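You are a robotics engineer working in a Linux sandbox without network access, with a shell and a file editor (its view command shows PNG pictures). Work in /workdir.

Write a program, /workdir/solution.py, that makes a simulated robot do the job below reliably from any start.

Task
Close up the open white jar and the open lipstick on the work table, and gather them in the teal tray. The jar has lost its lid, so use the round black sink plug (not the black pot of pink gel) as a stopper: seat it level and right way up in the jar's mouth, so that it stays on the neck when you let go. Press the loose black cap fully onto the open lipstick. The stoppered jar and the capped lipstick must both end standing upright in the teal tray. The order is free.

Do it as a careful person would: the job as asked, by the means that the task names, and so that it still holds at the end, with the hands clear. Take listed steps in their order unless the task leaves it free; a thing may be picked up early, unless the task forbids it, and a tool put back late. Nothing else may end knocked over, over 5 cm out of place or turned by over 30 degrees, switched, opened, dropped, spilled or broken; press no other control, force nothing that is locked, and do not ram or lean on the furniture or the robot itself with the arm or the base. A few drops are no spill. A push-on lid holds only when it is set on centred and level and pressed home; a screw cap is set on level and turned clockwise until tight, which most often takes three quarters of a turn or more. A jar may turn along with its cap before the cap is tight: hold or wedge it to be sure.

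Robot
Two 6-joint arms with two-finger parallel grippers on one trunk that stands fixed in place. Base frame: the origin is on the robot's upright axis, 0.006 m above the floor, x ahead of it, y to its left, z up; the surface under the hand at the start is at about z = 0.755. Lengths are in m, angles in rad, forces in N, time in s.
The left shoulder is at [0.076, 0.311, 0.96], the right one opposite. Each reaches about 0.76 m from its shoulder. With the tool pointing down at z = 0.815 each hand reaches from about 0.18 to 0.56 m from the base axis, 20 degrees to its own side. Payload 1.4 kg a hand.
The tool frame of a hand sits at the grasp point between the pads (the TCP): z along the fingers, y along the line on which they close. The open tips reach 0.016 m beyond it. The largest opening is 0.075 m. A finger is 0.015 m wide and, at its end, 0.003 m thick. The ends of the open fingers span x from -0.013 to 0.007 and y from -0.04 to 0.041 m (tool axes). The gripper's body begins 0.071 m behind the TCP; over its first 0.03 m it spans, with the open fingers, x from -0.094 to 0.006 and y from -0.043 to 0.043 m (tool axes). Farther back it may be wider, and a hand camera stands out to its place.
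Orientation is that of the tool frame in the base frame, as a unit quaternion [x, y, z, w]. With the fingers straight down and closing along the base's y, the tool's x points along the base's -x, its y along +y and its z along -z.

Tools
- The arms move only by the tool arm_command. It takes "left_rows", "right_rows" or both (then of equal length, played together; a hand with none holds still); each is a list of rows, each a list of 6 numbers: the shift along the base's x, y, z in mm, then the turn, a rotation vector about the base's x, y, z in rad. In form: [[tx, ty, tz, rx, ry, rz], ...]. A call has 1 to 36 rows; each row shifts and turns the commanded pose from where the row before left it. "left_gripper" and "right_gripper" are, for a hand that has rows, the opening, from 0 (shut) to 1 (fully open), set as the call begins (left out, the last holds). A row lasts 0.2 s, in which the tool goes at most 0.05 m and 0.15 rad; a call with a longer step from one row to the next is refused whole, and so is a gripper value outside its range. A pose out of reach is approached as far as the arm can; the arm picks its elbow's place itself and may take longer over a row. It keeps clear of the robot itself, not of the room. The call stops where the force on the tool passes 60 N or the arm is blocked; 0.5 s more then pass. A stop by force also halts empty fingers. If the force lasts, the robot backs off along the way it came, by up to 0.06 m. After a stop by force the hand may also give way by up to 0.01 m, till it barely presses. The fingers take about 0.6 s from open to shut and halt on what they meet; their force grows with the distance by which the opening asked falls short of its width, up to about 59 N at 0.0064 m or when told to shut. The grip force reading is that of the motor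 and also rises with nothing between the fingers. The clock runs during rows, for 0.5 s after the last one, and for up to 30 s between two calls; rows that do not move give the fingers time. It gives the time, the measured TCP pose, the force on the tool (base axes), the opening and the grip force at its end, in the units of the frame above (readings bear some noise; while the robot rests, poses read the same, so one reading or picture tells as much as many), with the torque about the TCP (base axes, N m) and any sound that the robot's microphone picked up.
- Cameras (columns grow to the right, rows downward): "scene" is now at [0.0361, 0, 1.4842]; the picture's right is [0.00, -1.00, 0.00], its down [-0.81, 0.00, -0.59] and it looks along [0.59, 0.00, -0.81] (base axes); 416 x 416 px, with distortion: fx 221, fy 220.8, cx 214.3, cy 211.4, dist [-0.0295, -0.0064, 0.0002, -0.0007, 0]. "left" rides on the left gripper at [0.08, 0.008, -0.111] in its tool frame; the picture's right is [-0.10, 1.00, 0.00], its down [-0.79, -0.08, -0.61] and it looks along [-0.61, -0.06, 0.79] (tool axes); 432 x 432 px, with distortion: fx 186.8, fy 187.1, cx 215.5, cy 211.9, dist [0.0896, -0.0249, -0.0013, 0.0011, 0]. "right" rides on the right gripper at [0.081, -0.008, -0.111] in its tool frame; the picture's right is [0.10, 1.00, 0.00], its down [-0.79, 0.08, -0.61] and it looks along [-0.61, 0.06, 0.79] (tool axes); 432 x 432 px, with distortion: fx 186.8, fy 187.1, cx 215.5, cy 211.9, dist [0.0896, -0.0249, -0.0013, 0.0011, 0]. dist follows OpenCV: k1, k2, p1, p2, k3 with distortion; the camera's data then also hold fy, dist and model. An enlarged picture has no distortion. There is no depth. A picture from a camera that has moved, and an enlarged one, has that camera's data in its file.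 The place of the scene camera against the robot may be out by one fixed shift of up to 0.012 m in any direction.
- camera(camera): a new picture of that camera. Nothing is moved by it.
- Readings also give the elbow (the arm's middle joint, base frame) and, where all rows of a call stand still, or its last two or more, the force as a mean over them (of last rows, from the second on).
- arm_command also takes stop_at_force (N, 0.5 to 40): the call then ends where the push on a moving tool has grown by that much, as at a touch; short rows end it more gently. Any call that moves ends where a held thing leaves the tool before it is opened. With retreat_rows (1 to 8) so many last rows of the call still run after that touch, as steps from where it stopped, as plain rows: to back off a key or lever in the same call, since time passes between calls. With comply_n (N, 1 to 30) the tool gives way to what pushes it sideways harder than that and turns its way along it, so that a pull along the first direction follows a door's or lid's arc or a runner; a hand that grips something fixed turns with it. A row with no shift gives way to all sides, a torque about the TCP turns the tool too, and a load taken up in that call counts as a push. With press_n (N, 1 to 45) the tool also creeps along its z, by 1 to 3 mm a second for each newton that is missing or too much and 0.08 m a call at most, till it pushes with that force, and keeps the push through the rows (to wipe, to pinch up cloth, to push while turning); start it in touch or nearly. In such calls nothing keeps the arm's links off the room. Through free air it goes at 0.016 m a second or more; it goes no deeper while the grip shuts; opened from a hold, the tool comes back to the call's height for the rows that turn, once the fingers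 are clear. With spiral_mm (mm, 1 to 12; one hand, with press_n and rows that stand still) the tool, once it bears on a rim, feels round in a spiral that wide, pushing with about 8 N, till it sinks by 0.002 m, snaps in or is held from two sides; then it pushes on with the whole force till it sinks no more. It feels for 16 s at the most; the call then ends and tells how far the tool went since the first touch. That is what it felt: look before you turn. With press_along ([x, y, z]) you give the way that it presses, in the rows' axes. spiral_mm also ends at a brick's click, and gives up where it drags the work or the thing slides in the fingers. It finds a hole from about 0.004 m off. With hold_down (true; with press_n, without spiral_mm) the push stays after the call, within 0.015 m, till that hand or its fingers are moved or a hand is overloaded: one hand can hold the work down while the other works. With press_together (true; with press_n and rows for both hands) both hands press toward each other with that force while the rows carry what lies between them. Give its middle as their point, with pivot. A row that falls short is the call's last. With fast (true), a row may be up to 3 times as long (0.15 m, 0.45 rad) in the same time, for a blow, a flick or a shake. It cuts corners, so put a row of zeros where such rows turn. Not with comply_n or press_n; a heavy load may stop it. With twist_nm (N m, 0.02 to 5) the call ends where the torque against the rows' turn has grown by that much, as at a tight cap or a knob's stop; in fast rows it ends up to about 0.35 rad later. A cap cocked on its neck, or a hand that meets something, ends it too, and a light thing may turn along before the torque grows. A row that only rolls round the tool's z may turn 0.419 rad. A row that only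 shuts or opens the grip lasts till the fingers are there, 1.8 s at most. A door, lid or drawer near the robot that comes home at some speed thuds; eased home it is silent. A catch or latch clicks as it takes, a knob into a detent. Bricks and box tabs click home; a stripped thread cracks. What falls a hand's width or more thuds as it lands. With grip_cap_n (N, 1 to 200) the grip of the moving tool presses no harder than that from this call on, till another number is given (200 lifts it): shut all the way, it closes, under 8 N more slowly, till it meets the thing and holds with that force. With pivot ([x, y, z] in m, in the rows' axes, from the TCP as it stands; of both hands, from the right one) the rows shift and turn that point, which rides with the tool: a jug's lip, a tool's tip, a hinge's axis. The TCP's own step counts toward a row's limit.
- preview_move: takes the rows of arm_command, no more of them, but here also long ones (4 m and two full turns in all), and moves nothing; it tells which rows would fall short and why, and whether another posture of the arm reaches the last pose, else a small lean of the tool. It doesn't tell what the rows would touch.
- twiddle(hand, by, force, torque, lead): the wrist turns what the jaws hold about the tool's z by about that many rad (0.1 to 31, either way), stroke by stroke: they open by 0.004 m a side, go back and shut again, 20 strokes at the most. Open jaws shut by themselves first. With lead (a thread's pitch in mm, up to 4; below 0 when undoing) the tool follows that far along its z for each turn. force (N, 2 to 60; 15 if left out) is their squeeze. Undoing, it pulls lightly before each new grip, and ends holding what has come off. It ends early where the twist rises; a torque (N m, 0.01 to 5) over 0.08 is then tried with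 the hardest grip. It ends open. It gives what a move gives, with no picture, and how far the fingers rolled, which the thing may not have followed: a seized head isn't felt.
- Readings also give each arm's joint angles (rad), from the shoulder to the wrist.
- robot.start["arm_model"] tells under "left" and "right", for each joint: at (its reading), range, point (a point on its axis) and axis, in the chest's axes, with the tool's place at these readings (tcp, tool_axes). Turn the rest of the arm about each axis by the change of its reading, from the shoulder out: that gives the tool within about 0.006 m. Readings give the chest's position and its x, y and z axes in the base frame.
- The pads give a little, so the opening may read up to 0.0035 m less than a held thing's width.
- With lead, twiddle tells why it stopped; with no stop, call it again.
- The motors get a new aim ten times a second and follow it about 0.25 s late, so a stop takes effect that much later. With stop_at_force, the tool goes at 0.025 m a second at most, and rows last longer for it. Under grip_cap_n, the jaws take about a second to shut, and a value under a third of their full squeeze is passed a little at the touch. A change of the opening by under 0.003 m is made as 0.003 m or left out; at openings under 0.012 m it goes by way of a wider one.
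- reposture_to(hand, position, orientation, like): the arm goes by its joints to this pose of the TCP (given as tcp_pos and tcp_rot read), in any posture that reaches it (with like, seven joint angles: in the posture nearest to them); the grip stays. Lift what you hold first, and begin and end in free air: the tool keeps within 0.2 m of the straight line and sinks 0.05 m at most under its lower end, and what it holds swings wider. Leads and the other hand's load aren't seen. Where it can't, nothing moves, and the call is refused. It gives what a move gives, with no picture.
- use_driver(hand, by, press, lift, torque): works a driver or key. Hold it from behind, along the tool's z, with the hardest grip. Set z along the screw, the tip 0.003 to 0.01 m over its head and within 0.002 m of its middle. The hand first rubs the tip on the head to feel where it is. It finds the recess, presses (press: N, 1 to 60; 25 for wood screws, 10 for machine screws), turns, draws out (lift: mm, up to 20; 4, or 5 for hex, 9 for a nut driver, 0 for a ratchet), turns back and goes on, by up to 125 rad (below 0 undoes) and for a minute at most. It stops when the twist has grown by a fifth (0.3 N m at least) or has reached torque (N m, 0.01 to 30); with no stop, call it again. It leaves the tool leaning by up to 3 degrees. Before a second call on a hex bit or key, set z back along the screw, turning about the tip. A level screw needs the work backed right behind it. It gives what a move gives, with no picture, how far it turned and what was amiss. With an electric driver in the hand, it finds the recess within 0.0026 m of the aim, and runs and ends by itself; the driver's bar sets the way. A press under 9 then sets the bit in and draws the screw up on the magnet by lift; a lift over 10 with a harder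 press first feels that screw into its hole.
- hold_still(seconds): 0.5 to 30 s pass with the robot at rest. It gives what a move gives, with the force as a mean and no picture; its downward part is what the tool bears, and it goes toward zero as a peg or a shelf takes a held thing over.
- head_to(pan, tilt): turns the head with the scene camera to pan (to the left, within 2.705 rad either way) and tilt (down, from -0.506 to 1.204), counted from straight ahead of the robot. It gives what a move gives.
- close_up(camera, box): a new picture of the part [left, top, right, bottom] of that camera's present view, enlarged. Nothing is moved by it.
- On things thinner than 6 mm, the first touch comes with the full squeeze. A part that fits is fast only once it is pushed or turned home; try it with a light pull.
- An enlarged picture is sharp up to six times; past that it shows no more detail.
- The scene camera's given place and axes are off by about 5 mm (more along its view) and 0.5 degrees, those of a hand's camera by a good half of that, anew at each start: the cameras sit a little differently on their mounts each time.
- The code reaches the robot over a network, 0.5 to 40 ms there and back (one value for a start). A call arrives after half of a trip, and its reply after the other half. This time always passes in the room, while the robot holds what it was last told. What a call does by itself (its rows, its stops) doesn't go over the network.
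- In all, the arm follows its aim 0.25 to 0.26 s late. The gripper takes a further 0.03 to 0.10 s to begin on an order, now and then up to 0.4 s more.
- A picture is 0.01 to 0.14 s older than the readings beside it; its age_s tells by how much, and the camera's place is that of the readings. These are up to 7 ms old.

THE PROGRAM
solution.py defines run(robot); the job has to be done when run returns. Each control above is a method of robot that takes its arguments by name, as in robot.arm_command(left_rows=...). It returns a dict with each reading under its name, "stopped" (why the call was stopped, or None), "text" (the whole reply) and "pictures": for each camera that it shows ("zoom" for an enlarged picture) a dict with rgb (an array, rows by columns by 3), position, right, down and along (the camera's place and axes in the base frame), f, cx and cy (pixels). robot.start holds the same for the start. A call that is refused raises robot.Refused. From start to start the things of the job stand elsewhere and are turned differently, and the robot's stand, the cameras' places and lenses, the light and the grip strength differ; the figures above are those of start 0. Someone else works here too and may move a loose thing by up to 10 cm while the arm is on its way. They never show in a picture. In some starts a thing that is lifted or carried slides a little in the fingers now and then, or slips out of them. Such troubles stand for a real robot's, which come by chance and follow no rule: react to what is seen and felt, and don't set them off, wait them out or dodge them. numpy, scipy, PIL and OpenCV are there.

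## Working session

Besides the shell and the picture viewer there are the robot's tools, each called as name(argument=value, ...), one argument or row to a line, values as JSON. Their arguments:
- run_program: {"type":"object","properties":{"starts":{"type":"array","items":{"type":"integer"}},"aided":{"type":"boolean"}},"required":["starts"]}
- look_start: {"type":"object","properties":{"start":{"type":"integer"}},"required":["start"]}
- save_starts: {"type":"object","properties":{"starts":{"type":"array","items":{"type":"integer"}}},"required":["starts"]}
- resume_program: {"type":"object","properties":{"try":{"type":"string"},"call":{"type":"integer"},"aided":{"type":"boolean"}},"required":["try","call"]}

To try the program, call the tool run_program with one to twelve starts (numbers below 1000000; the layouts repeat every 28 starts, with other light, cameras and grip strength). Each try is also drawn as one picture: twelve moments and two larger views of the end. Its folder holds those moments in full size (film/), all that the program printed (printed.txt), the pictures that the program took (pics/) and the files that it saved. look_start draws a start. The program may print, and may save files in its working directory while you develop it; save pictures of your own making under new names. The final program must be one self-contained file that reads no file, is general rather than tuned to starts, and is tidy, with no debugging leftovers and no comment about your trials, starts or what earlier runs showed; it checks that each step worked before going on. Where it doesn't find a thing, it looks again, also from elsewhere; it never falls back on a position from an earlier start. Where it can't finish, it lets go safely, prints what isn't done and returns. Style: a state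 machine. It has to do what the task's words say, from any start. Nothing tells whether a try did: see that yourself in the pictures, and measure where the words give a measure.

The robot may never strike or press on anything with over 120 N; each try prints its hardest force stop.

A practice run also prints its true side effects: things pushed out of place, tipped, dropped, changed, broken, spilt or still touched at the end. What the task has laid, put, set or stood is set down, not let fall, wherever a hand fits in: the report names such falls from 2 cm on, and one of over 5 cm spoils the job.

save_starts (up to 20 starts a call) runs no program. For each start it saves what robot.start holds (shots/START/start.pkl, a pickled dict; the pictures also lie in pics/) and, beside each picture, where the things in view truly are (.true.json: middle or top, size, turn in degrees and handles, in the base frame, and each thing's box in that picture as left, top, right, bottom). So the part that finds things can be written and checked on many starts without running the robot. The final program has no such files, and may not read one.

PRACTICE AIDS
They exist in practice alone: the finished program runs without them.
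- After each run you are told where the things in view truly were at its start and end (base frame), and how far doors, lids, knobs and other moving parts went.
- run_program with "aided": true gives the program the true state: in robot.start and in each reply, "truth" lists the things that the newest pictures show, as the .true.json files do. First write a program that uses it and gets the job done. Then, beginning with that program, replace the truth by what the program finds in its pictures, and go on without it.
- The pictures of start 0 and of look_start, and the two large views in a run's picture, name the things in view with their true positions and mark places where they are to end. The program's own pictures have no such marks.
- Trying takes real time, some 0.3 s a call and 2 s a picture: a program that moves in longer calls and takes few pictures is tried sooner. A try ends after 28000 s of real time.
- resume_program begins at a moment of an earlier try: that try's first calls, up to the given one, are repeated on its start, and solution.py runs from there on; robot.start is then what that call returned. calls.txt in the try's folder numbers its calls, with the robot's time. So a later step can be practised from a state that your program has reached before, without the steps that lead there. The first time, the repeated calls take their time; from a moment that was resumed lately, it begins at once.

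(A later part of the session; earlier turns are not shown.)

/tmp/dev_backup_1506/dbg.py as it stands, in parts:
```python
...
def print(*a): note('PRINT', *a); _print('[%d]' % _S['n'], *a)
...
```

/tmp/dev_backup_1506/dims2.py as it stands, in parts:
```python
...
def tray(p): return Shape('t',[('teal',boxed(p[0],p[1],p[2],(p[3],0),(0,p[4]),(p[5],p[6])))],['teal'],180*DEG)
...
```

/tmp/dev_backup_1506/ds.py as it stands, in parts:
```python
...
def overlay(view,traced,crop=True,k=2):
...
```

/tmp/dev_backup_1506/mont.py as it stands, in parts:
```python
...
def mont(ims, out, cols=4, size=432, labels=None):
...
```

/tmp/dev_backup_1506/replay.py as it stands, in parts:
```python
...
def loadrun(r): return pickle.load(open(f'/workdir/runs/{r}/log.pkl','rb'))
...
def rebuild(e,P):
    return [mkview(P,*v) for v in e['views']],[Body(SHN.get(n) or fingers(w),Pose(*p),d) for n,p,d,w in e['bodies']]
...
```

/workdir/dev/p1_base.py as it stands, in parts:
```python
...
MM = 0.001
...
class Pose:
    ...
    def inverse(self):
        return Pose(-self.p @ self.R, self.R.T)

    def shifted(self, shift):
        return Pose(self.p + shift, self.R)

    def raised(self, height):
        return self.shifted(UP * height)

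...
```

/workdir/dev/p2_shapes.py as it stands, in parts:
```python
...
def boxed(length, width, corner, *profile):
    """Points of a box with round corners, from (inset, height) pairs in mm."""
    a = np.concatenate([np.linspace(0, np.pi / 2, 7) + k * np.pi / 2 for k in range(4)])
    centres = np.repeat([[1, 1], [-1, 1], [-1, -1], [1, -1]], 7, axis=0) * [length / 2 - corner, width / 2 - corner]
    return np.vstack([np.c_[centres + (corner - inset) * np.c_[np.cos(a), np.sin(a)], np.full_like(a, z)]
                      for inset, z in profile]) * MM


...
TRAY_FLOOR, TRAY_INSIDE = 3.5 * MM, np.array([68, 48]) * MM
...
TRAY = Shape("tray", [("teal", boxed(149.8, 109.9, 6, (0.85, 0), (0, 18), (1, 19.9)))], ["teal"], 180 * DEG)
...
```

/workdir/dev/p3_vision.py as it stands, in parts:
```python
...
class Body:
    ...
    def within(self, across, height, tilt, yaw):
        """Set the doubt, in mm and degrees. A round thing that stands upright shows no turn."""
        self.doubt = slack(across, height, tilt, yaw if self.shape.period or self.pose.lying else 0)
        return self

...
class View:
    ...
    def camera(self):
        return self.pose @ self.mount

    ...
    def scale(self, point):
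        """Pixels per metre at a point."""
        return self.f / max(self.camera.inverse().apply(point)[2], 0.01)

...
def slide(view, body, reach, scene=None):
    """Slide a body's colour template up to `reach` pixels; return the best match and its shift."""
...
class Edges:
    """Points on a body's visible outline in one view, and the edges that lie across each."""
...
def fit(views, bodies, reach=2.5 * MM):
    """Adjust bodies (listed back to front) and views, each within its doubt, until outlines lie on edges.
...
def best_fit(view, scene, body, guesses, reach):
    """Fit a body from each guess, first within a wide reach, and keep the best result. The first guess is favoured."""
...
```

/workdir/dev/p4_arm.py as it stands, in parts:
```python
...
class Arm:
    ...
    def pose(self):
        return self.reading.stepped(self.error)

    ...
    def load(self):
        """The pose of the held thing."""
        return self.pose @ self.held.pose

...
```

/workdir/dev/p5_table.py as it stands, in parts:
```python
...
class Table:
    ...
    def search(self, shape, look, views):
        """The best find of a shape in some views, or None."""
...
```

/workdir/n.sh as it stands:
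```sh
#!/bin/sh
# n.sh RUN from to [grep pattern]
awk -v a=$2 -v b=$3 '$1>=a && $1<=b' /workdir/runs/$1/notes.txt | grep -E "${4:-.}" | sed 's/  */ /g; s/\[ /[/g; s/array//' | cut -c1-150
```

```bash
cd /workdir && ./n.sh 041_start1013 186 222; echo; ./n.sh 041_start1015 378 400; sed -n '200,212p' runs/041_start1013/calls.txt
```

```text
186 confirm jar m0.61 s0.97 (([397.2, -104.2, 760. ]), 0, 0)
186 == survey over 125.90
186 ERRAND jar to tray right [(60, 22, 45), (61, 22, 55)]
190 sight right jar m0.74 s0.98 err [0.8 1.8 -12.1 -3. 1.7 -0. ] d [3.2 -7.3 -5.7 -3. 1.7 -0. ]
193 sight right jar m0.77 s0.97 err [1.3 2.7 -13.3 -2.8 1.4 -0. ] d [0.6 0.9 -1.2 0.1 -0.3 -0. ]
196 sight right jar m0.71 s0.93 err [1.5 2.8 -12. -2.7 1.2 -0. ] d [0.2 0.2 1.3 0.1 -0.2 -0. ]
199 sight right jar m0.70 s0.93 err [1.2 2.7 -12.3 -2.6 1.4 -0. ] d [-0.4 -0.1 -0.3 0.1 0.2 0. ]
199 == approach over 141.70
200 true jar 399 -113 808 y-175 t0
201 == take over 145.50
205 true jar 399 -113 809 y-175 t0
206 true jar 396 -114 822 y-175 t0
207 load jar m0.74 s0.93 w 44.90 d [0.3 0.4 -0.2 -0.1 -0. 0.1] tilt 0.32
207 == lift over 149.30
208 true jar 396 -114 848 y-175 t0
209 true lip 351 37 804 y-50 t0 | jar 308 -13 799 y-137 t90 | cap 351 37 824 y43 t0 | tray 322 2 777 y58 t0
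209 HEARD None STOP stopped in row 9 (right hand): the held thing left the tool; the commanded pose is now the measured one 0.05 0.02
209 carry FAILED jar m0.74 s0.93
209 PRINT carry: the jar slipped out of the fingers
209 == recover over 153.20
210 true jar 295 -26 799 y-133 t91 | tray 322 1 777 y58 t0
212 == let_go over 156.70
214 confirm capped m0.61 s0.96 (([351.2, 45.2, 763.5]), -48, 0)
215 confirm plug m0.93 s0.97 (([377.5, -250.6, 760. ]), 0, 0)
216 confirm tray m0.63 s0.92 (([321.7, 10.4, 760. ]), 58, 0)
220 confirm jar m0.37 s0.38 None
221 confirm jar m0.34 s0.21 None
222 confirm jar m0.41 s0.22 None

378 sight right plug m0.90 s0.97 err [14.1 0.6 2.5 -1.3 -1.4 -1.4] d [-1.6 0.2 0.6 -0.1 -0.5 -0. ]
380 sight right plug m0.92 s0.98 err [15.1 1.6 2.2 -1.4 -1.3 -1.4] d [1. 1. -0.3 -0. 0.1 0. ]
382 sight right plug m0.87 s0.96 err [15.4 3. 2.5 -1.4 -1.3 -1.4] d [0.2 1.4 0.3 -0.1 0. 0. ]
384 sight right plug m0.86 s0.97 err [15.2 3.2 2.8 -1.4 -1.3 -1.4] d [-0.2 0.2 0.2 -0. 0. 0. ]
384 == approach over 277.30
386 == take over 281.10
389 true plug 412 -204 772 y16 t0
390 true plug 409 -205 786 y16 t0
391 load plug m0.81 s0.94 w 19.30 d [-0.1 0.3 0.1 -0. 0.4 -0. ] tilt 0.43
391 == lift over 284.10
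392 true plug 408 -207 770 y15 t0
392 HEARD None STOP stopped in row 6 (right hand): the held thing left the tool; the commanded pose is now the measured one 0.05 0.00
392 carry FAILED plug m0.81 s0.94
392 PRINT carry: the plug slipped out of the fingers
392 == recover over 286.50
395 == let_go over 290.30
398 confirm capped m0.74 s0.89 (([407. , 47.7, 763.5]), -40, 0)
399 confirm plug m0.51 s0.23 None
400 confirm jar m0.68 s0.90 (([408.6, -14.9, 763.5]), 51, 0)
200 144.8 s arm_command
201 145.5 s arm_command
202 146.2 s arm_command
203 146.9 s arm_command
204 147.7 s arm_command
205 148.4 s arm_command
206 149.3 s arm_command
207 149.3 s close_up
208 150.5 s arm_command
209 153.2 s arm_command
210 153.9 s arm_command
211 154.8 s arm_command
212 156.7 s arm_command
```

```bash
cd /workdir && ./n.sh 041_start1015 232 285; for r in 021 026 037 041; do python3 dev/sum.py $r | grep -o '^[0-9]* \|[0-9]*:[a-z]* d[0-9]*/[0-9]*°' | tr '\n' ' '; echo; done
```

```text
232 sight right tray m0.79 s0.71 err [9.1 3.5 6.2 -3. -1.8 -1.9] d [0.8 -0.5 0.1 0.1 -0. -0.1]
232 lower [-3.4 -2.1 -4.5] off 0.54 lag 8.21 tilt 0.34 0.00
234 sight right tray m0.79 s0.71 err [8.4 3.8 6. -3.1 -2. -1.8] d [-0.7 0.4 -0.2 -0.1 -0.1 0.1]
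234 lower [-3.3 -2.2 -4.4] off 0.54 lag 10.14 tilt 0.45 0.00
235 true jar 402 -17 801 y-67 t2
236 sight right tray m0.79 s0.71 err [7.9 4.2 6.4 -3.1 -2. -1.8] d [-0.5 0.3 0.4 -0. -0.1 -0. ]
236 lower [-3.3 -2.2 -4.5] off 0.52 lag 12.19 tilt 0.52 0.00
238 sight right tray m0.85 s0.73 err [11.3 3.6 5.2 -2.3 -1.6 -1.8] d [3.4 -0.6 -1.2 0.8 0.5 0. ]
238 lower [-6. -2.7 -3.1] off 1.28 lag 0.00 tilt 0.89 0.00
239 true jar 404 -15 802 y-67 t2
240 sight right tray m0.79 s0.70 err [8.8 3.6 6.1 -2.8 -2. -1.8] d [-2.5 0. 0.9 -0.5 -0.4 0. ]
240 lower [-5.6 -3.8 -4.2] off 1.21 lag 0.00 tilt 0.74 0.00
242 sight right tray m0.80 s0.71 err [8.8 3.1 6.6 -2.9 -1.8 -1.8] d [0. -0.5 0.4 -0.1 0.2 -0. ]
242 lower [-5.5 -3. -4.6] off 1.07 lag 1.13 tilt 0.55 0.00
243 true jar 404 -15 801 y-67 t2
244 sight right tray m0.77 s0.75 err [9.2 3.9 6.4 -3. -1.9 -1.8] d [0.4 0.8 -0.1 -0.1 -0.1 -0. ]
244 lower [-5.5 -3.7 -4.4] off 1.16 lag 2.35 tilt 0.48 0.00
246 sight right tray m0.78 s0.73 err [9.2 4. 6.4 -3. -1.9 -1.9] d [-0. 0.1 0. 0. 0. -0.1]
246 lower [-5.5 -3.7 -4.4] off 1.16 lag 3.37 tilt 0.49 0.00
247 true jar 404 -16 801 y-67 t2
248 sight right tray m0.81 s0.72 err [10.3 2.4 6.8 -2.8 -1.8 -1.9] d [1.1 -1.6 0.4 0.2 0.1 -0.1]
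248 lower [-5. -2.6 -4.6] off 0.91 lag 4.58 tilt 0.30 0.00
250 sight right tray m0.78 s0.71 err [10.3 3.4 6.7 -2.9 -2. -1.9] d [-0. 1. -0.2 -0.1 -0.2 0. ]
250 lower [-4.9 -3.3 -4.3] off 0.98 lag 6.30 tilt 0.33 0.00
252 sight right tray m0.79 s0.73 err [10.7 3.5 7. -2.9 -1.9 -1.8] d [0.4 0.1 0.3 0. 0.1 0.1]
252 lower [-4.9 -3.2 -4.4] off 0.97 lag 8.40 tilt 0.11 0.00
254 sight right tray m0.79 s0.73 err [10.7 3.4 7. -2.9 -2. -1.9] d [-0. -0.1 0. -0. -0.1 -0.1]
254 lower [-4.9 -3.2 -4.3] off 0.96 lag 10.32 tilt 0.17 0.00
256 sight right tray m0.80 s0.68 err [10.6 2.3 7.6 -2.9 -1.9 -1.8] d [-0.1 -1.1 0.6 0.1 0.1 0. ]
256 lower [-4.9 -2.5 -4.6] off 0.87 lag 12.61 tilt 0.17 0.00
257 true jar 404 -16 801 y-67 t1
258 sight right tray m0.82 s0.74 err [11. 2.4 7.5 -2.8 -1.7 -2. ] d [0.4 0.1 -0.1 0. 0.1 -0.2]
258 lower [-4.9 -2.4 -4.5] off 0.86 lag 14.54 tilt 0.42 0.00
259 true jar 404 -15 801 y-67 t1
260 sight right tray m0.82 s0.74 err [11.2 2.4 7.6 -2.8 -1.8 -1.9] d [0.2 0.1 0.1 -0. -0.1 0.1]
260 lower [-5. -2.4 -4.5] off 0.86 lag 16.53 tilt 0.48 0.00
262 sight right tray m0.82 s0.73 err [11.2 2.4 7.7 -2.8 -2. -2. ] d [-0. 0. 0.1 0. -0.2 -0.1]
262 lower [-5. -2.4 -4.3] off 0.88 lag 18.33 tilt 0.64 0.00
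264 sight right tray m0.82 s0.73 err [11.3 2.3 7.6 -2.7 -2. -2. ] d [0. -0.2 -0.1 0.1 -0.1 -0. ]
264 lower [-5. -2.5 -4.2] off 0.90 lag 20.24 tilt 0.55 0.00
266 sight right tray m0.81 s0.71 err [11.4 2.4 7.8 -2.8 -2. -2. ] d [0.1 0.1 0.2 -0. 0. 0. ]
266 lower [-5.1 -2.5 -4.3] off 0.90 lag 22.33 tilt 0.82 0.00
268 sight right tray m0.82 s0.76 err [11.3 2.3 7.9 -2.7 -2. -2. ] d [-0.1 -0.1 0.1 0.1 0. -0. ]
268 lower [-5.1 -2.5 -4.4] off 0.89 lag 24.42 tilt 0.76 0.00
268 set_down FAILED tray m0.82 s0.76
268 PRINT set_down: the jar does not go down into its place
268 == recover over 178.30
275 true jar 403 -15 801 y-67 t1
276 true jar 401 -18 801 y-67 t1
277 true jar 399 -19 801 y-67 t1
278 true jar 397 -20 801 y-67 t2
279 true jar 394 -22 802 y-67 t2
280 true jar 392 -24 802 y-67 t2
281 true jar 390 -25 802 y-67 t3
282 true jar 389 -26 802 y-67 t3
283 true lip 392 44 794 y141 t0 | jar 374 -37 852 y-67 t7 | cap 392 44 813 y51 t0 | tray 389 6 767 y96 t0
284 true jar 387 -26 864 y-67 t3
285 true jar 387 -25 880 y-67 t3
9  10  11  433:jar d8/1° 13  42:cap d3/3° 14  15  16  17  18  19  
0  6  7  39:cap d6/1° 256:plug d5/1° 20  21  22  23  24  25  26  
32  35  316:plug d5/1° 53  57  58  59  220:jar d20/1° 61  64  75  83  
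1010  275:jar d10/1° 1011  1013  1015  290:jar d6/1° 1017  1018  1020  1027  52:cap d3/4° 
```

```bash
cd /workdir && ./n.sh 041_start1017 150 232 'lower|true|load|ERRAND|over' | awk 'NR<26 || NR%4==0' | cut -c1-110; ./n.sh 041_start1017 355 378 | cut -c1-110; ./n.sh 041_start1017 0 20 'confirm tray|true'; ./n.sh 041_start1015 0 20 'confirm tray|true'; cat dev/replay.py | head -40
```

```text
151 lower [-2.3 0.9 -8.5] off 2.05 lag 7.26 tilt 1.22 0.48
152 true lip 515 175 797 y-178 t0 | cap 516 175 839 y91 t1
154 lower [-1.4 0.6 -7.4] off 0.57 lag 8.43 tilt 0.90 0.22
155 true cap 517 175 839 y91 t1
157 lower [-1.6 0.6 -7.4] off 0.80 lag 11.03 tilt 1.01 0.21
160 lower [-2. 0.7 -7.4] off 1.50 lag 13.67 tilt 1.11 0.26
161 true cap 516 175 838 y91 t1
163 lower [-1.4 0.6 -6.6] off 0.57 lag 15.41 tilt 0.91 0.20
164 true cap 516 175 834 y91 t1
165 true cap 515 175 834 y91 t1
166 lower [-0.2 0.2 -3.1] off 0.96 lag 14.19 tilt 0.69 0.14
169 lower [-0.1 0.2 -2.4] off 0.86 lag 15.50 tilt 0.66 0.26
170 true cap 516 175 834 y91 t1
172 lower [-0.7 0.3 -2.5] off 0.29 lag 17.63 tilt 0.72 0.13
173 true lip 515 175 797 y-178 t1 | cap 514 175 828 y91 t0
175 == thread_cap over 80.90
177 lower [1.4 -0.3 -12.7] off 0.76 lag 0.00 tilt 0.55 0.00
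178 true lip 515 175 797 y-178 t0 | cap 516 175 823 y91 t0
178 lower [-0.4 -0.7 -7. ] off 0.38 lag 0.00 tilt 0.82 0.00
179 true lip 516 175 797 y-178 t1 | cap 517 175 822 y91 t0
179 lower [-1.1 0.8 -6. ] off 0.15 lag 1.45 tilt 0.84 0.00
180 true cap 517 175 820 y91 t0
180 lower [-1.3 0.3 -4.4] off 0.05 lag 1.96 tilt 0.84 0.00
181 true lip 517 175 797 y-178 t2 | cap 518 174 820 y91 t0
181 lower [-2.6 0.6 -4.5] off 0.28 lag 4.07 tilt 0.61 0.00
183 true cap 518 174 817 y91 t0
186 lower [-2.6 0.8 -1.6] off 0.52 lag 6.37 tilt 1.00 0.00
192 true cap 519 174 816 y91 t0
201 true lip 519 174 798 y-178 t0 | cap 519 174 817 y91 t0
204 == lift over 108.00
209 true lip 411 67 834 y148 t2 | cap 411 67 853 y57 t2
212 lower [-5.8 5.2 -38.7] off 1.49 lag 14.10 tilt 2.34 0.00
216 lower [-0.3 -0.4 -15. ] off 0.45 lag 11.94 tilt 2.08 0.00
220 lower [-2. -0. -6.8] off 0.26 lag 12.14 tilt 1.93 0.00
224 lower [-2.1 0.1 -6.4] off 0.26 lag 16.29 tilt 1.75 0.00
230 lower [-2.7 0.4 -6.3] off 0.30 lag 22.85 tilt 1.84 0.00
356 true jar 527 16 804 y-158 t0
357 true jar 526 15 805 y-158 t0
358 true jar 525 15 805 y-158 t1
359 true jar 526 15 819 y-158 t1
360 load jar m0.64 s0.88 w 44.80 d [-0.1 -0.5 -0.3 -0.3 -0. -0.3] tilt 0.45
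360 == lift over 232.80
361 true jar 528 17 847 y-158 t0
362 true jar 415 -1 852 y-146 t0
363 load jar m0.52 s0.65 w 44.80 d [-0.4 -0.1 -0.9 -0.2 -0.9 -0.4] tilt 0.59
364 sight right tray m0.88 s0.77 err [-5.3 6.7 -5.2 -2.4 -3.5 0.6] d [-4. -2. 0.2 0.3 -2.2 0.6]
365 true jar 417 3 854 y-146 t1
366 true jar 416 3 844 y-146 t2
366 == carry over 238.80
367 sight right tray m0.90 s0.71 err [-3.7 4.9 -3.9 -1.9 -2.9 0.8] d [1.6 -1.8 1.2 0.6 0.6 0.2]
367 lower [-1.3 1.4 -39. ] off 0.60 lag 0.00 tilt 0.71 0.00
368 true jar 420 6 834 y-147 t2
369 sight right tray m0.89 s0.73 err [-1.8 4.1 -3.8 -1.8 -2.7 0.8] d [1.9 -0.8 0.1 0.1 0.2 0. ]
369 lower [-5.4 -1.9 -29.3] off 1.07 lag 3.96 tilt 1.00 0.00
370 true jar 414 4 822 y-147 t2
371 sight right tray m0.90 s0.69 err [-3. 6.9 -3.9 -2.5 -3. 0.8] d [-1.2 2.8 -0.1 -0.7 -0.3 0. ]
371 lower [0.8 -1.7 -17.3] off 0.54 lag 2.23 tilt 0.63 0.00
372 true jar 416 5 818 y-147 t2
373 sight right tray m0.88 s0.62 err [-2.8 7.5 -3.5 -2.6 -3. 0.6] d [0.3 0.6 0.4 -0.1 0. -0.2]
373 lower [-1.8 -3.6 -12.5] off 0.66 lag 3.46 tilt 0.36 0.00
374 true jar 414 3 812 y-147 t2
375 sight right tray m0.89 s0.66 err [-4.8 8.5 -3.6 -2.6 -2.9 1.5] d [-2. 1. -0.1 -0.1 0.1 0.9]
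375 lower [1.8 -1.1 -7.5] off 0.73 lag 2.82 tilt 0.73 0.00
376 true jar 416 4 809 y-147 t2
377 sight FAILED tray m0.88 s0.53
377 set_down FAILED tray m0.88 s0.53
377 PRINT set_down: the tray is not where it was
377 == recover over 243.60
378 true jar 417 4 809 y-147 t2
 1 true lip 515 175 797 y-178 t0 | jar 528 18 804 y-158 t0 | plug 487 -151 777 y147 t0 | tray 411 26 774 y89 t0 | cap 455 184 786 y93 t0
 9 confirm tray m0.95 s0.86 (([409.3, 35.8, 757.3]), 89, 0)
 10 confirm tray m0.95 s0.84 (([409.8, 36. , 756.7]), 89, 0)
 1 true lip 390 167 790 y145 t0 | jar 526 -107 797 y-90 t0 | plug 411 -204 770 y16 t0 | tray 390 7 767 y96 t0 | cap 430 175 779 y94 t0
 9 confirm tray m0.95 s0.95 (([404.8, 9.7, 747.4]), 96, 0)
 10 confirm tray m0.95 s0.95 (([404.8, 9.7, 747.4]), 96, 0)
"""python3 dev/replay.py RUN call call ...  -> /tmp/m.png with the (last) fit made at each call, redone with the present code"""
import sys; sys.path.insert(0,'/workdir/dev')
from ds import *
cv2.setNumThreads(1)
SHN={s.name:s for s in (CAP,LIPSTICK,CAPPED,PLUG,JAR,TRAY)}; SHN["lipstick cap"]=CAP
def loadrun(r): return pickle.load(open(f'/workdir/runs/{r}/log.pkl','rb'))
def mkview(P,i,pose,mount,doubt):
    p=dict(P[i]); p['rgb']=cv2.imdecode(p['jpg'],1); return View(p,Pose(*pose),Pose(*mount),doubt,p['tone'])
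def rebuild(e,P):
    return [mkview(P,*v) for v in e['views']],[Body(SHN.get(n) or fingers(w),Pose(*p),d) for n,p,d,w in e['bodies']]
if __name__=='__main__':
    ims=[];lab=[]
    for a in sys.argv[1:]:
        if 'start' in a: L,P=loadrun(a); continue
        e=[e for e in L if e['n']==int(a)][-1]; V,B=rebuild(e,P); tr=fit(V,B,e['reach'])
        for v in V: ims.append(overlay(v,tr,False,1)); lab.append(a)
    mont(ims,'/tmp/m.png',min(4,len(ims)),400,lab)
```

```bash
cd /workdir && ./n.sh 041_start1017 205 232 'true|sight|load' | cut -c1-110; python3 dev/replay.py 041_start1017 10 216 230 377 041_start1015 10 232 268 && cat dev/ds.py | head -60; cat dev/land.py
```

```text
205 true lip 519 174 837 y-178 t0 | cap 519 174 857 y91 t0
206 true lip 413 71 844 y149 t2 | cap 413 70 863 y58 t2
207 load capped m0.87 s0.97 w 19.20 d [0. 0. 0.2 -0.1 -0.1 -0.3] tilt 1.75
208 sight left tray m0.94 s0.74 err [-6.8 4.9 4.1 1.4 -3. -1.1] d [-5.6 -1.6 3.1 1. -0.1 -2.3]
209 true lip 411 67 834 y148 t2 | cap 411 67 853 y57 t2
210 sight left tray m0.92 s0.76 err [-8.8 2.4 4. 2. -3.2 -1.3] d [-2. -2.5 -0.1 0.5 -0.2 -0.2]
211 true lip 420 65 834 y149 t3 | cap 419 66 853 y58 t3
212 sight left tray m0.91 s0.71 err [-9.3 2.3 5.8 2.2 -3.8 -0.9] d [-0.5 -0.1 1.8 0.2 -0.6 0.3]
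213 true lip 415 70 818 y149 t3 | cap 415 71 837 y58 t3
214 sight left tray m0.89 s0.65 err [-10.1 3.4 5.6 2.3 -3.8 -1.2] d [-0.7 1.1 -0.2 0.1 -0. -0.3]
215 true lip 416 69 810 y149 t3 | cap 415 70 830 y58 t3
216 sight left tray m0.89 s0.68 err [-10.5 4. 5.9 2.3 -3.8 -1.2] d [-0.4 0.7 0.2 0. -0. 0. ]
217 true lip 417 69 804 y149 t3 | cap 417 69 823 y58 t3
218 sight left tray m0.87 s0.64 err [-10.2 4.1 5.8 2.4 -3.7 -1.2] d [0.2 0.1 -0.1 0. 0.1 -0. ]
219 true lip 418 69 802 y149 t3 | cap 417 69 821 y58 t3
220 sight left tray m0.87 s0.64 err [-10.3 4.7 6.1 2.3 -3.7 -1.2] d [-0. 0.6 0.3 -0. 0. -0. ]
221 true lip 418 69 801 y149 t3
222 sight left tray m0.87 s0.66 err [-9.6 5.7 5.8 2.3 -3.6 -1.1] d [0.7 0.9 -0.3 -0. 0.1 0.1]
223 true lip 418 68 801 y149 t3
224 sight left tray m0.87 s0.67 err [-9.2 5.9 6.1 2.2 -3.7 -1.1] d [0.4 0.3 0.3 -0.1 -0.1 -0. ]
226 sight left tray m0.87 s0.65 err [-9.3 6.5 5.7 2.3 -3.7 -0.9] d [-0.1 0.5 -0.4 0.1 -0. 0.2]
228 sight left tray m0.87 s0.66 err [-9.1 6.6 5.7 2.3 -3.7 -0.9] d [0.2 0.1 0. -0. -0. -0. ]
229 true cap 418 69 821 y58 t3
230 sight left tray m0.86 s0.64 err [-9. 6.7 5.8 2.2 -3.7 -0.9] d [0.1 0.1 0.1 -0. 0. 0. ]
231 true lip 419 68 801 y149 t2 | cap 418 68 821 y58 t3
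232 sight left tray m0.88 s0.69 err [-8.5 6.6 6.1 2.2 -3.8 -1. ] d [0.5 -0.1 0.2 -0. -0.1 -0.1]
import sys,glob,pickle,time
sys.path.insert(0,'/workdir/dev')
from mont import mont
for f in sorted(glob.glob('/workdir/dev/p[0-9]_*.py')): exec(compile(open(f).read(),f,'exec'))
np.set_printoptions(precision=2,suppress=True,linewidth=200)
SH={'lipstick':LIPSTICK,'lipstick cap':CAP,'plug':PLUG,'nail remover jar':JAR,'sorting tray':TRAY}
def campose(p): return Pose(p['position'],Rotation.from_matrix(np.c_[p['right'],p['down'],p['along']]).as_matrix())
def tpose(t): return Pose([*t['centre'][:2],t['foot_top_z'][0]],turn(UP*t['yaw']*DEG))
def overlay(view,traced,crop=True,k=2):
    im=cv2.resize(view.rgb.astype(np.uint8)[...,::-1].copy(),None,fx=k,fy=k,interpolation=cv2.INTER_CUBIC); P=[]
    for (v,b),e in traced.items():
        if v is not view or not len(e.local): continue
        g,t=e.misses(1.5); px=(view.project(b.pose.apply(e.local))+0.5)*k-0.5; P.append(px)
        for p,gg,tt in zip(px,g,t): cv2.circle(im,tuple(np.round(p*8).astype(int)),8,(0,255,0) if abs(gg)<1 and tt>.15 else (255,0,255),-1,cv2.LINE_AA,3)
    if crop and P:
        P=np.vstack(P); c=(P.min(0)+P.max(0))/2; h=np.ptp(P,axis=0).max()/2+15
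        im=cv2.getRectSubPix(im,(int(2*h),int(2*h)),tuple(np.round(c)))
    return im
STARTS=(1,2,3,4,5,7,8,11,12,17,21,27)
def load(s): return pickle.load(open(f'/workdir/runs/009_start{s}/log.pkl','rb'))
def handfit(s,n,shape=None):
    T,L=load(s); tab=table_tone([r for t,r in L if t=='survey'][1]['pictures']['zoom']['rgb'])
    r=[r for t,r in L if t=='hand '+n]
    if not r: return None
    r=r[0]; h=r['hand']; pic=r['pictures']['zoom']; tcp=Pose(r['state'][h+'_tcp_pos'],Rotation.from_quat(r['state'][h+'_tcp_rot']).as_matrix())
    v=View(pic,tcp,tcp.inverse()@campose(pic),slack(0,0,4,0),tab)
    b=Body(shape or SH[n],tpose(T[n]),slack(10,10,0,10))
    m,sh=slide(v,b,150); z=v.camera.inverse().apply(b.middle)[2]
    b.pose=b.pose.shifted(v.camera.p+v.ray(v.project(b.middle)+sh)*z-b.middle)
    tr=fit([v],[b]); return v,b,tr,tcp,T[n],m
"""landing statistics of the cap on the sleeve: land.py PREFIX..."""
import sys,glob,re,numpy as np
ok=[];bad=[];n=[]
for d in sum([sorted(glob.glob('/workdir/runs/%s_start*'%a)) for a in sys.argv[1:]],[]):
    H=[];on=False;lip=None;steps=0;hops=0;lips=[]
    for l in open(d+'/notes.txt'):
        w=l.split()
        m=re.search(r'lip (-?\d+) (-?\d+) (\d+)',l)
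        if m and w[1]=='true': lip=np.array(m.groups(),float); lips+=[lip]*on
        if 'ERRAND cap ' in l: on=True; H=[]; lips=[lip]; r=lip[:2]-[76,311 if 'left' in l else -311]; sl=(960-lip[2]-13)/np.linalg.norm(r); r/=np.linalg.norm(r)
        if not on: continue
        if w[1]=='lower':
            v=np.array(re.search(r'\[(.*?)\]',l).group(1).split(),float); H.append((v[:2]@r,r[0]*v[1]-r[1]*v[0],-v[2],float(w[-2]))); steps+=1
        if w[1]=='hop' or 'thread_cap over' in l:
            A=[h for h in H if h[2]>0.6]
            if A:
                h=A[-1]; (bad if w[1]=='hop' else ok).append('%.1f,%.1f@%.0f'%(h[0]+sl*h[2],h[1],h[2])+('>%.1f,%.1f'%H[-1][:2] if w[1]=='hop' and H[-1][2]<0.6 else ''))
            hops+=w[1]=='hop'
            if w[1]!='hop': on=False; n.append('%s:%d/%d d%.0f t%.0f'%(d.split('start')[-1],steps,hops,np.linalg.norm(lips[-1]-lips[0]),H[-1][3]))
            H=[]
print('OK ',' '.join(ok)); print('BAD',' '.join(bad)); print('steps/hops',' | '.join(n))
```

View /tmp/m.png

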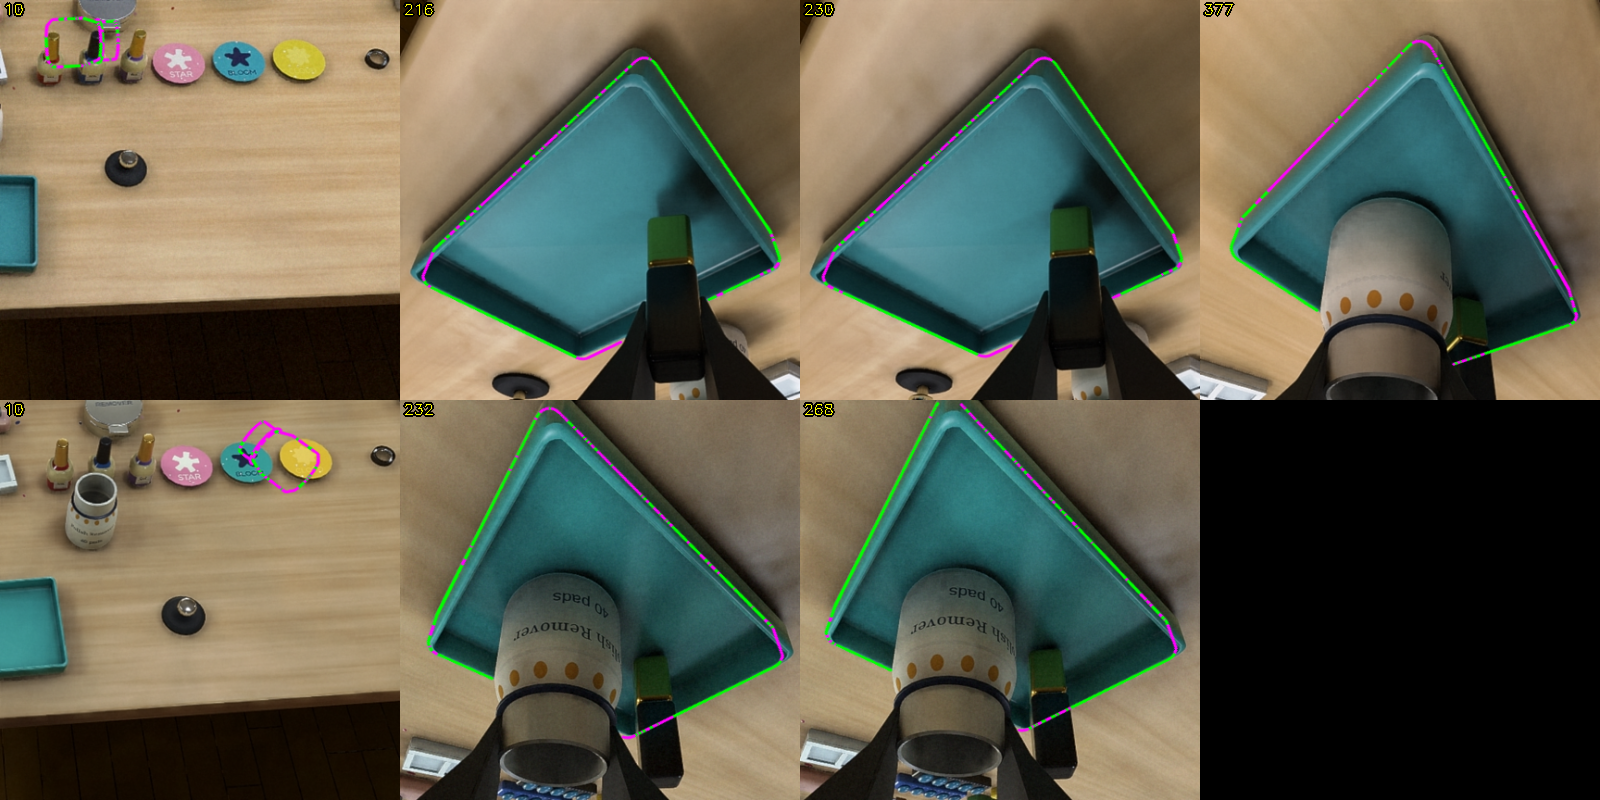

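```bash
cd /workdir && cat > dev/trayds.py <<'EOF'
"""collect tray sights while carrying -> /tmp/tray.pkl"""
import sys; sys.path.insert(0,'/workdir/dev')
from replay import *
out=[]
for d in sum([sorted(glob.glob('/workdir/runs/%s_start*'%a)) for a in sys.argv[1:]],[]):
    r=d.split('/')[-1]; L,P=loadrun(r)
    for key,nm,half in (('lip','capped lipstick',33.2),('jar','jar',40.2)):
        E={}
        for e in L:
            names=[b[0] for b in e['bodies']]
            if 'fingers' in names and names[-2:-1]==[nm] and any(b[0]=='tray' and b[2] is not None for b in e['bodies']): E.setdefault(e['n'],e)
        ks=sorted(E)
        if len(ks)<4: continue
        for k in (ks[0],ks[3],ks[min(len(ks)-1,9)]):
            e=E[k]; T=e['truth']; gap=T[key][2]-half-(T['tray'][2]-10+3.5)
            out.append((r,k,e,{k:P[k]},gap,key))
pickle.dump(out,open('/tmp/tray.pkl','wb')); print(len(out))
EOF
cat > dev/trayev.py <<'EOF'
import sys; sys.path.insert(0,'/workdir/dev')
from replay import *
D=pickle.load(open('/tmp/tray.pkl','rb'))
def model(v):
    if v=='old': return [("teal", boxed(149.8, 109.9, 6, (0.85, 0), (0, 18), (1, 19.9)))]
    if v=='two': return [("gloss", boxed(149.8, 109.9, 6, (0.85, 0), (0.3, 18))),("teal", boxed(149.8, 109.9, 6, (0, 18), (1, 19.9)))]
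    if v=='cur': return TRAY.parts
for v in sys.argv[1:]:
    name,alone=v.split(':'); TRAY.parts=model(name); Edges.ALONE['teal']=float(alone); R=[]; rng=np.random.default_rng(0); ims=[]
    for r,k,e,P,gap,key in D:
        (view,),B=rebuild(e,P); body=[b for b in B if b.shape is TRAY][0]; held=B[-2]
        g0=(body.pose.inverse()@held.pose).p[2]-TRAY_FLOOR
        known=body.pose.raised(g0-gap*MM).shifted(rng.normal(0,3*MM,3)); body.pose=known; reach=20*MM; body.within(20,20,2,4)
        shift=slide(view,body,reach*view.scale(body.middle),B)[1]
        slid=known.shifted(view.camera.R[:,:2]@shift/view.scale(body.middle))
        best_fit(view,B,body,[known,slid,slid.raised(6*MM)],0.2*TRAY.radius)
        err=((body.pose.inverse()@held.pose).p[2]-TRAY_FLOOR)/MM-gap; R.append((err,body.support,body.match))
        ims.append((abs(err),overlay(view,fit([view],B),False,1),'%s %d %.1f s%.2f'%(r.replace('start',''),k,err,body.support)))
    R=np.array(R); print(v,'err',np.percentile(R[:,0],[0,2,10,50,90,98,100]),'sup',np.percentile(R[:,1],[0,2,10,50]),'match',np.percentile(R[:,2],[0,10,50]),flush=True)
    ims.sort(key=lambda x:-x[0]); mont([x[1] for x in ims[:8]],'/tmp/m_%s.png'%name,4,400,[x[2] for x in ims[:8]])
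EOF
export OMP_NUM_THREADS=1; python3 dev/trayds.py 021 026 037 041; (python3 dev/trayev.py old:1 two:1 & python3 dev/trayev.py two:0.5 two:0.85; wait)
```

```text
225
old:1 err [-5.33 -1.98 -1.22  0.26  1.98  4.27  5.29] sup [0.38 0.66 0.74 0.89] match [0.34 0.7  0.9 ]
two:0.5 err [-25.7  -13.17  -2.49  -0.23  12.64  18.55  27.25] sup [0.43 0.52 0.58 0.79] match [0.24 0.52 0.89]
two:1 err [-3.07 -2.47 -1.45  0.61  3.13  5.79  9.81] sup [0.32 0.41 0.51 0.64] match [0.39 0.73 0.91]
two:0.85 err [-5.64 -2.94 -1.89  0.27  3.2   7.1  12.18] sup [0.33 0.43 0.54 0.71] match [0.39 0.73 0.91]
```

View /tmp/m_old.png

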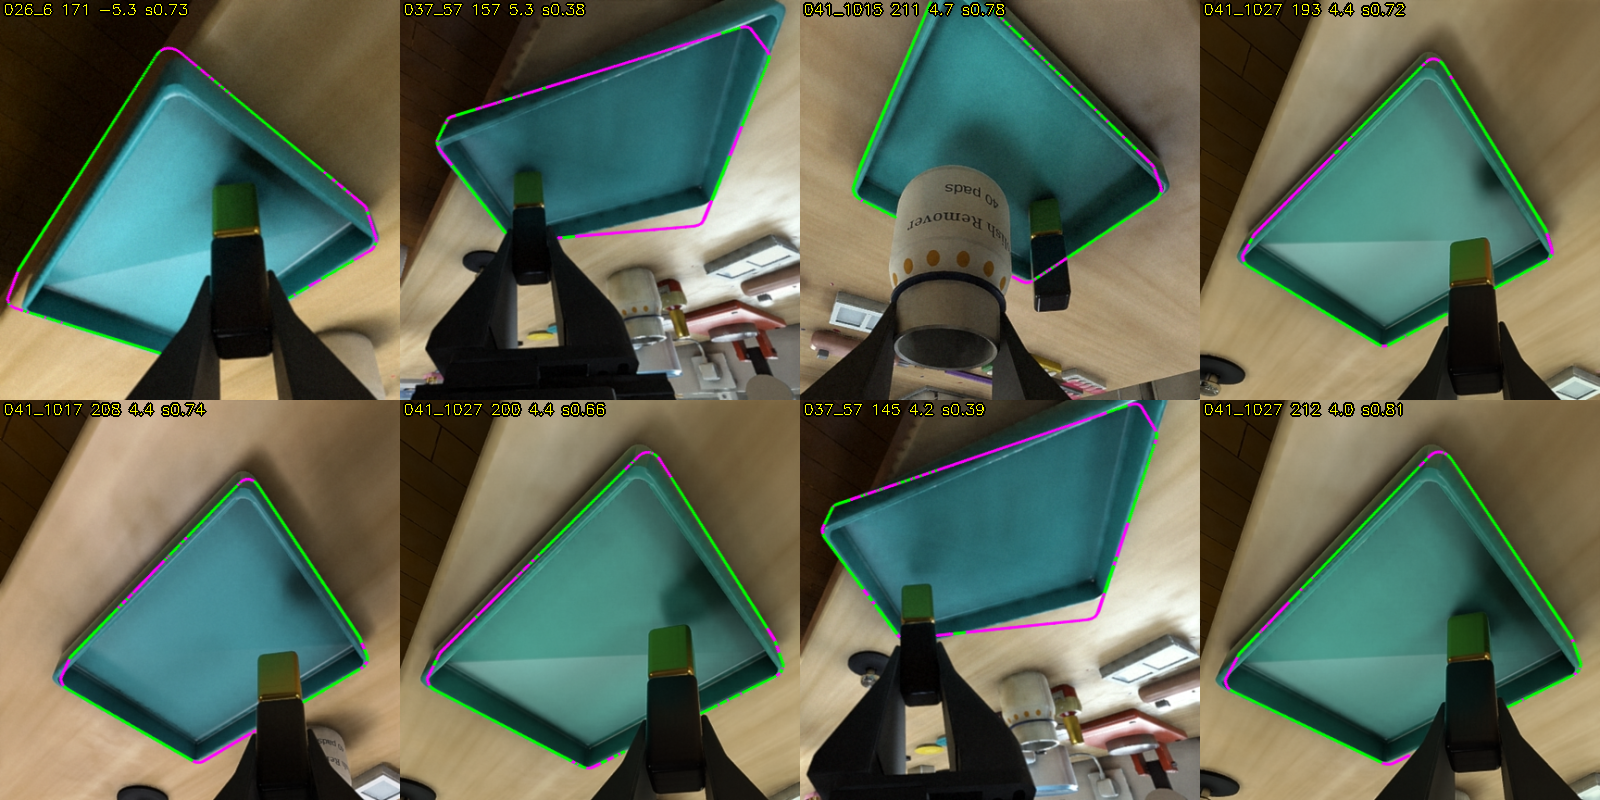

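```bash
cd /workdir && cat > dev/gaps.py <<'EOF'
import sys,glob,re,numpy as np,collections
G=collections.defaultdict(list)
for d in sum([sorted(glob.glob('/workdir/runs/%s_start*'%a)) for a in sys.argv[1:]],[]):
    n=0
    for l in open(d+'/notes.txt'):
        w=l.split()
        if len(w)<2: continue
        if w[1]=='ERRAND': what=w[2]; n=0
        if w[1]=='lower': v=np.array(re.search(r'\[(.*?)\]',l).group(1).split(),float); n+=1
        if 'set_down over' in l or 'press_cap over' in l: G[what].append((-v[2],n))
for k,v in G.items(): v=np.array(v); print(k,'gap',np.sort(v[:,0]).round(1).tolist(),'\n steps',np.sort(v[:,1]).astype(int).tolist())
EOF
python3 dev/gaps.py 021 026 037 041; python3 dev/land.py 037 041; ./n.sh 041_start1011 20 80 'ERRAND|post|sight |load|pair|lower|true' | cut -c1-120 | tail -32
```

```text
cap gap [0.1, 0.2, 0.7, 0.8, 1.0, 1.1, 1.2, 1.2, 1.3, 1.3, 1.3, 1.4, 1.4, 1.4, 1.6, 1.6, 1.7, 1.7, 1.7, 1.7] 
 steps [22, 22, 22, 28, 30, 32, 33, 35, 37, 38, 38, 39, 40, 41, 43, 54, 60, 62, 87, 93]
capped gap [-1.0, -0.6, -0.6, -0.5, -0.4, -0.3, -0.3, -0.3, -0.2, -0.2, -0.1, -0.1, 0.0, 0.1, 0.2, 0.2, 0.2, 0.3, 0.4, 0.4, 0.5, 0.6, 0.7, 0.9, 0.9, 0.9, 0.9, 1.0, 1.0, 1.1, 1.1, 1.1, 1.2, 1.4, 1.4, 1.4, 1.4, 1.5, 1.5, 1.6, 1.6, 1.6, 1.7, 1.7, 1.7, 1.8, 1.8, 1.9, 2.0, 2.2, 2.2, 2.2, 2.3, 2.3, 2.3, 2.9] 
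 steps [0, 0, 0, 0, 0, 0, 0, 0, 0, 0, 0, 0, 0, 0, 0, 0, 0, 0, 10, 10, 10, 10, 10, 11, 11, 11, 11, 11, 11, 11, 11, 11, 11, 11, 11, 11, 11, 11, 11, 12, 12, 12, 12, 12, 12, 12, 12, 12, 12, 12, 12, 12, 12, 12, 12, 30]
jar gap [0.2, 0.2, 0.3, 0.4, 0.5, 0.5, 0.6, 0.8, 0.8, 0.8, 0.9, 0.9, 1.0, 1.0, 1.0, 1.0, 1.0, 1.0, 1.1, 1.1, 1.1, 1.1, 1.3, 1.3, 1.4, 1.4, 1.4, 1.5, 1.5, 1.6, 1.6, 1.7, 1.8, 1.9, 1.9, 2.0, 2.2] 
 steps [10, 10, 10, 10, 11, 11, 11, 11, 11, 11, 11, 11, 11, 11, 11, 11, 11, 11, 11, 11, 11, 11, 11, 11, 11, 11, 12, 12, 12, 12, 12, 12, 12, 12, 12, 12, 15]
plug gap [-0.7, -0.5, -0.5, -0.5, -0.5, -0.5, -0.4, -0.4, -0.3, -0.3, -0.3, -0.3, -0.3, -0.2, -0.2, -0.2, -0.2, -0.2, -0.2, -0.2, -0.2, -0.2, -0.1, -0.1, -0.1, -0.1, -0.1, -0.1, -0.1, -0.1, 0.0, -0.0, 0.0, 0.0, 0.1, 0.2, 0.5] 
 steps [9, 10, 10, 10, 10, 10, 10, 10, 10, 10, 10, 10, 10, 11, 11, 11, 11, 11, 11, 11, 11, 11, 11, 11, 11, 11, 12, 12, 12, 12, 13, 13, 13, 14, 14, 16, 19]
OK  1.4,0.2@1 -0.4,0.1@2 0.9,-0.2@2 -0.4,-0.1@1 0.1,0.1@1 -0.4,-0.3@3 0.8,0.4@2 -0.2,0.2@4 -0.0,-0.5@4 0.2,1.1@1 -0.9,0.3@2 1.0,-0.2@1 0.3,0.3@1 -0.0,-0.3@1 0.1,0.1@2 -0.2,-0.3@1 1.1,0.3@1 0.7,-0.5@1
BAD -1.0,-0.5@3>1.3,-0.5 0.4,0.3@1>-1.1,0.2 1.0,-0.1@2>-1.4,-0.4 -0.3,-0.2@3>1.9,-0.1 1.5,-0.2@1 -1.3,-0.4@1 1.0,0.1@1>0.1,-0.0 -0.4,-0.5@2>-0.4,-0.7 -0.6,-1.2@1 -0.1,-0.8@2>-0.3,-1.5 -0.4,-0.7@1>-1.2,-0.6 0.2,-0.4@3>-1.8,-0.8 0.1,0.5@4>-1.5,0.2 0.1,-0.6@3>-2.0,-1.2 -0.2,0.5@3>-1.6,-0.3 -0.1,0.2@3>-1.7,-0.3 0.1,0.1@3>-1.2,-0.5 0.1,-0.0@3>-2.3,-0.3 -0.4,0.1@5>-0.8,-0.5 -0.9,0.2@1>-1.3,0.1 -1.5,0.2@4>-1.7,0.0 -1.8,-0.3@1 0.8,0.2@2>-2.1,0.3 0.3,-0.1@1>-1.1,-0.2 1.4,0.4@1
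steps/hops 32:49/2 d2 t1 | 35:30/1 d1 t0 | 53:74/3 d1 t1 | 57:14/0 d1 t2 | 58:19/0 d2 t1 | 59:23/0 d0 t0 | 61:15/0 d1 t1 | 64:36/1 d1 t1 | 75:26/1 d0 t0 | 83:17/0 d2 t1 | 1010:32/1 d1 t1 | 1011:222/12 d0 t0 | 1013:14/0 d2 t2 | 1015:15/0 d1 t0 | 1017:35/1 d0 t1 | 1018:39/1 d0 t2 | 1020:49/1 d1 t1 | 1027:25/1 d1 t1
 45 load cap m0.52 s1.00 w 19.30 d [-0.5 -0.1 0.8 -0. 0.4 -0.2] tilt 1.48
 46 sight left open l m0.85 s0.97 err [-14. 4.2 1.6 -1.8 -4.8 1. ] d [-2.9 -0. 0.9 -0.4 1. 0.7]
 47 true cap 511 193 879 y102 t1
 48 true cap 509 194 871 y102 t2
 52 sight right open l m0.85 s0.99 err [-3.2 10.4 -7.3 2.1 -1.2 2.9] d [-3.2 10.4 -7.3 2.1 -1.2 2.9]
 53 load cap m0.31 s1.00 w 19.30 d [-0.3 -0. 0.2 -0.1 -0.3 0.1] tilt 0.44
 55 pair open l m0.84 s0.97 cap m0.32 s1.00 d [-0.4 -0. 1. -0.2 1.1 -0.1]
 56 true cap 502 195 857 y102 t2
 58 pair open l m0.79 s0.86 cap m0.67 s0.94 d [0.1 -0.1 -0.2 0.5 -0.4 -0.1]
 59 true cap 505 191 863 y101 t2
 61 true cap 505 191 862 y101 t2
 61 pair open l m0.81 s0.84 cap m0.43 s0.97 d [-0.1 -0. -0.3 -0.1 -1.1 0.1]
 62 true cap 501 191 864 y101 t1
 64 true cap 501 191 865 y101 t1
 64 pair open l m0.81 s0.81 cap m0.65 s0.99 d [0.2 0.1 -0.4 -0.1 -0.5 0.1]
 64 lower [2.2 2.4 -30.5] off 7.29 lag 0.00 tilt 0.66 0.00
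 65 true cap 506 191 869 y102 t2
 67 pair open l m0.84 s0.79 cap m0.30 s1.00 d [-0.2 -0. 0.2 0.1 0.2 0.1]
 67 lower [-3.2 2.4 -35.3] off 5.14 lag 4.83 tilt 1.52 0.00
 68 true cap 506 193 867 y102 t2
 70 pair open l m0.83 s0.81 cap m0.33 s1.00 d [-0.1 -0. 0.2 0.1 0.2 0.1]
 70 lower [-3.2 0.2 -33. ] off 3.53 lag 6.34 tilt 1.48 0.00
 71 true cap 503 194 861 y102 t1
 73 pair open l m0.80 s0.86 cap m0.64 s0.99 d [0.2 0. -0.2 0. -0.1 0. ]
 73 lower [0.4 -0.5 -27.2] off 3.24 lag 4.49 tilt 0.99 0.00
 74 true cap 504 193 861 y102 t2
 76 pair open l m0.81 s0.86 cap m0.57 s0.98 d [-0. -0. -0.1 0. -0.3 -0. ]
 76 lower [-1.1 -0.2 -27.1] off 1.03 lag 8.21 tilt 1.31 0.00
 77 true cap 506 193 860 y102 t2
 79 pair open l m0.81 s0.82 cap m0.49 s0.95 d [-0. -0. 0. -0. -0. 0.]
 79 lower [-3.2 0.3 -26.2] off 3.52 lag 11.17 tilt 1.81 0.00
 80 true cap 504 193 855 y102 t2
```

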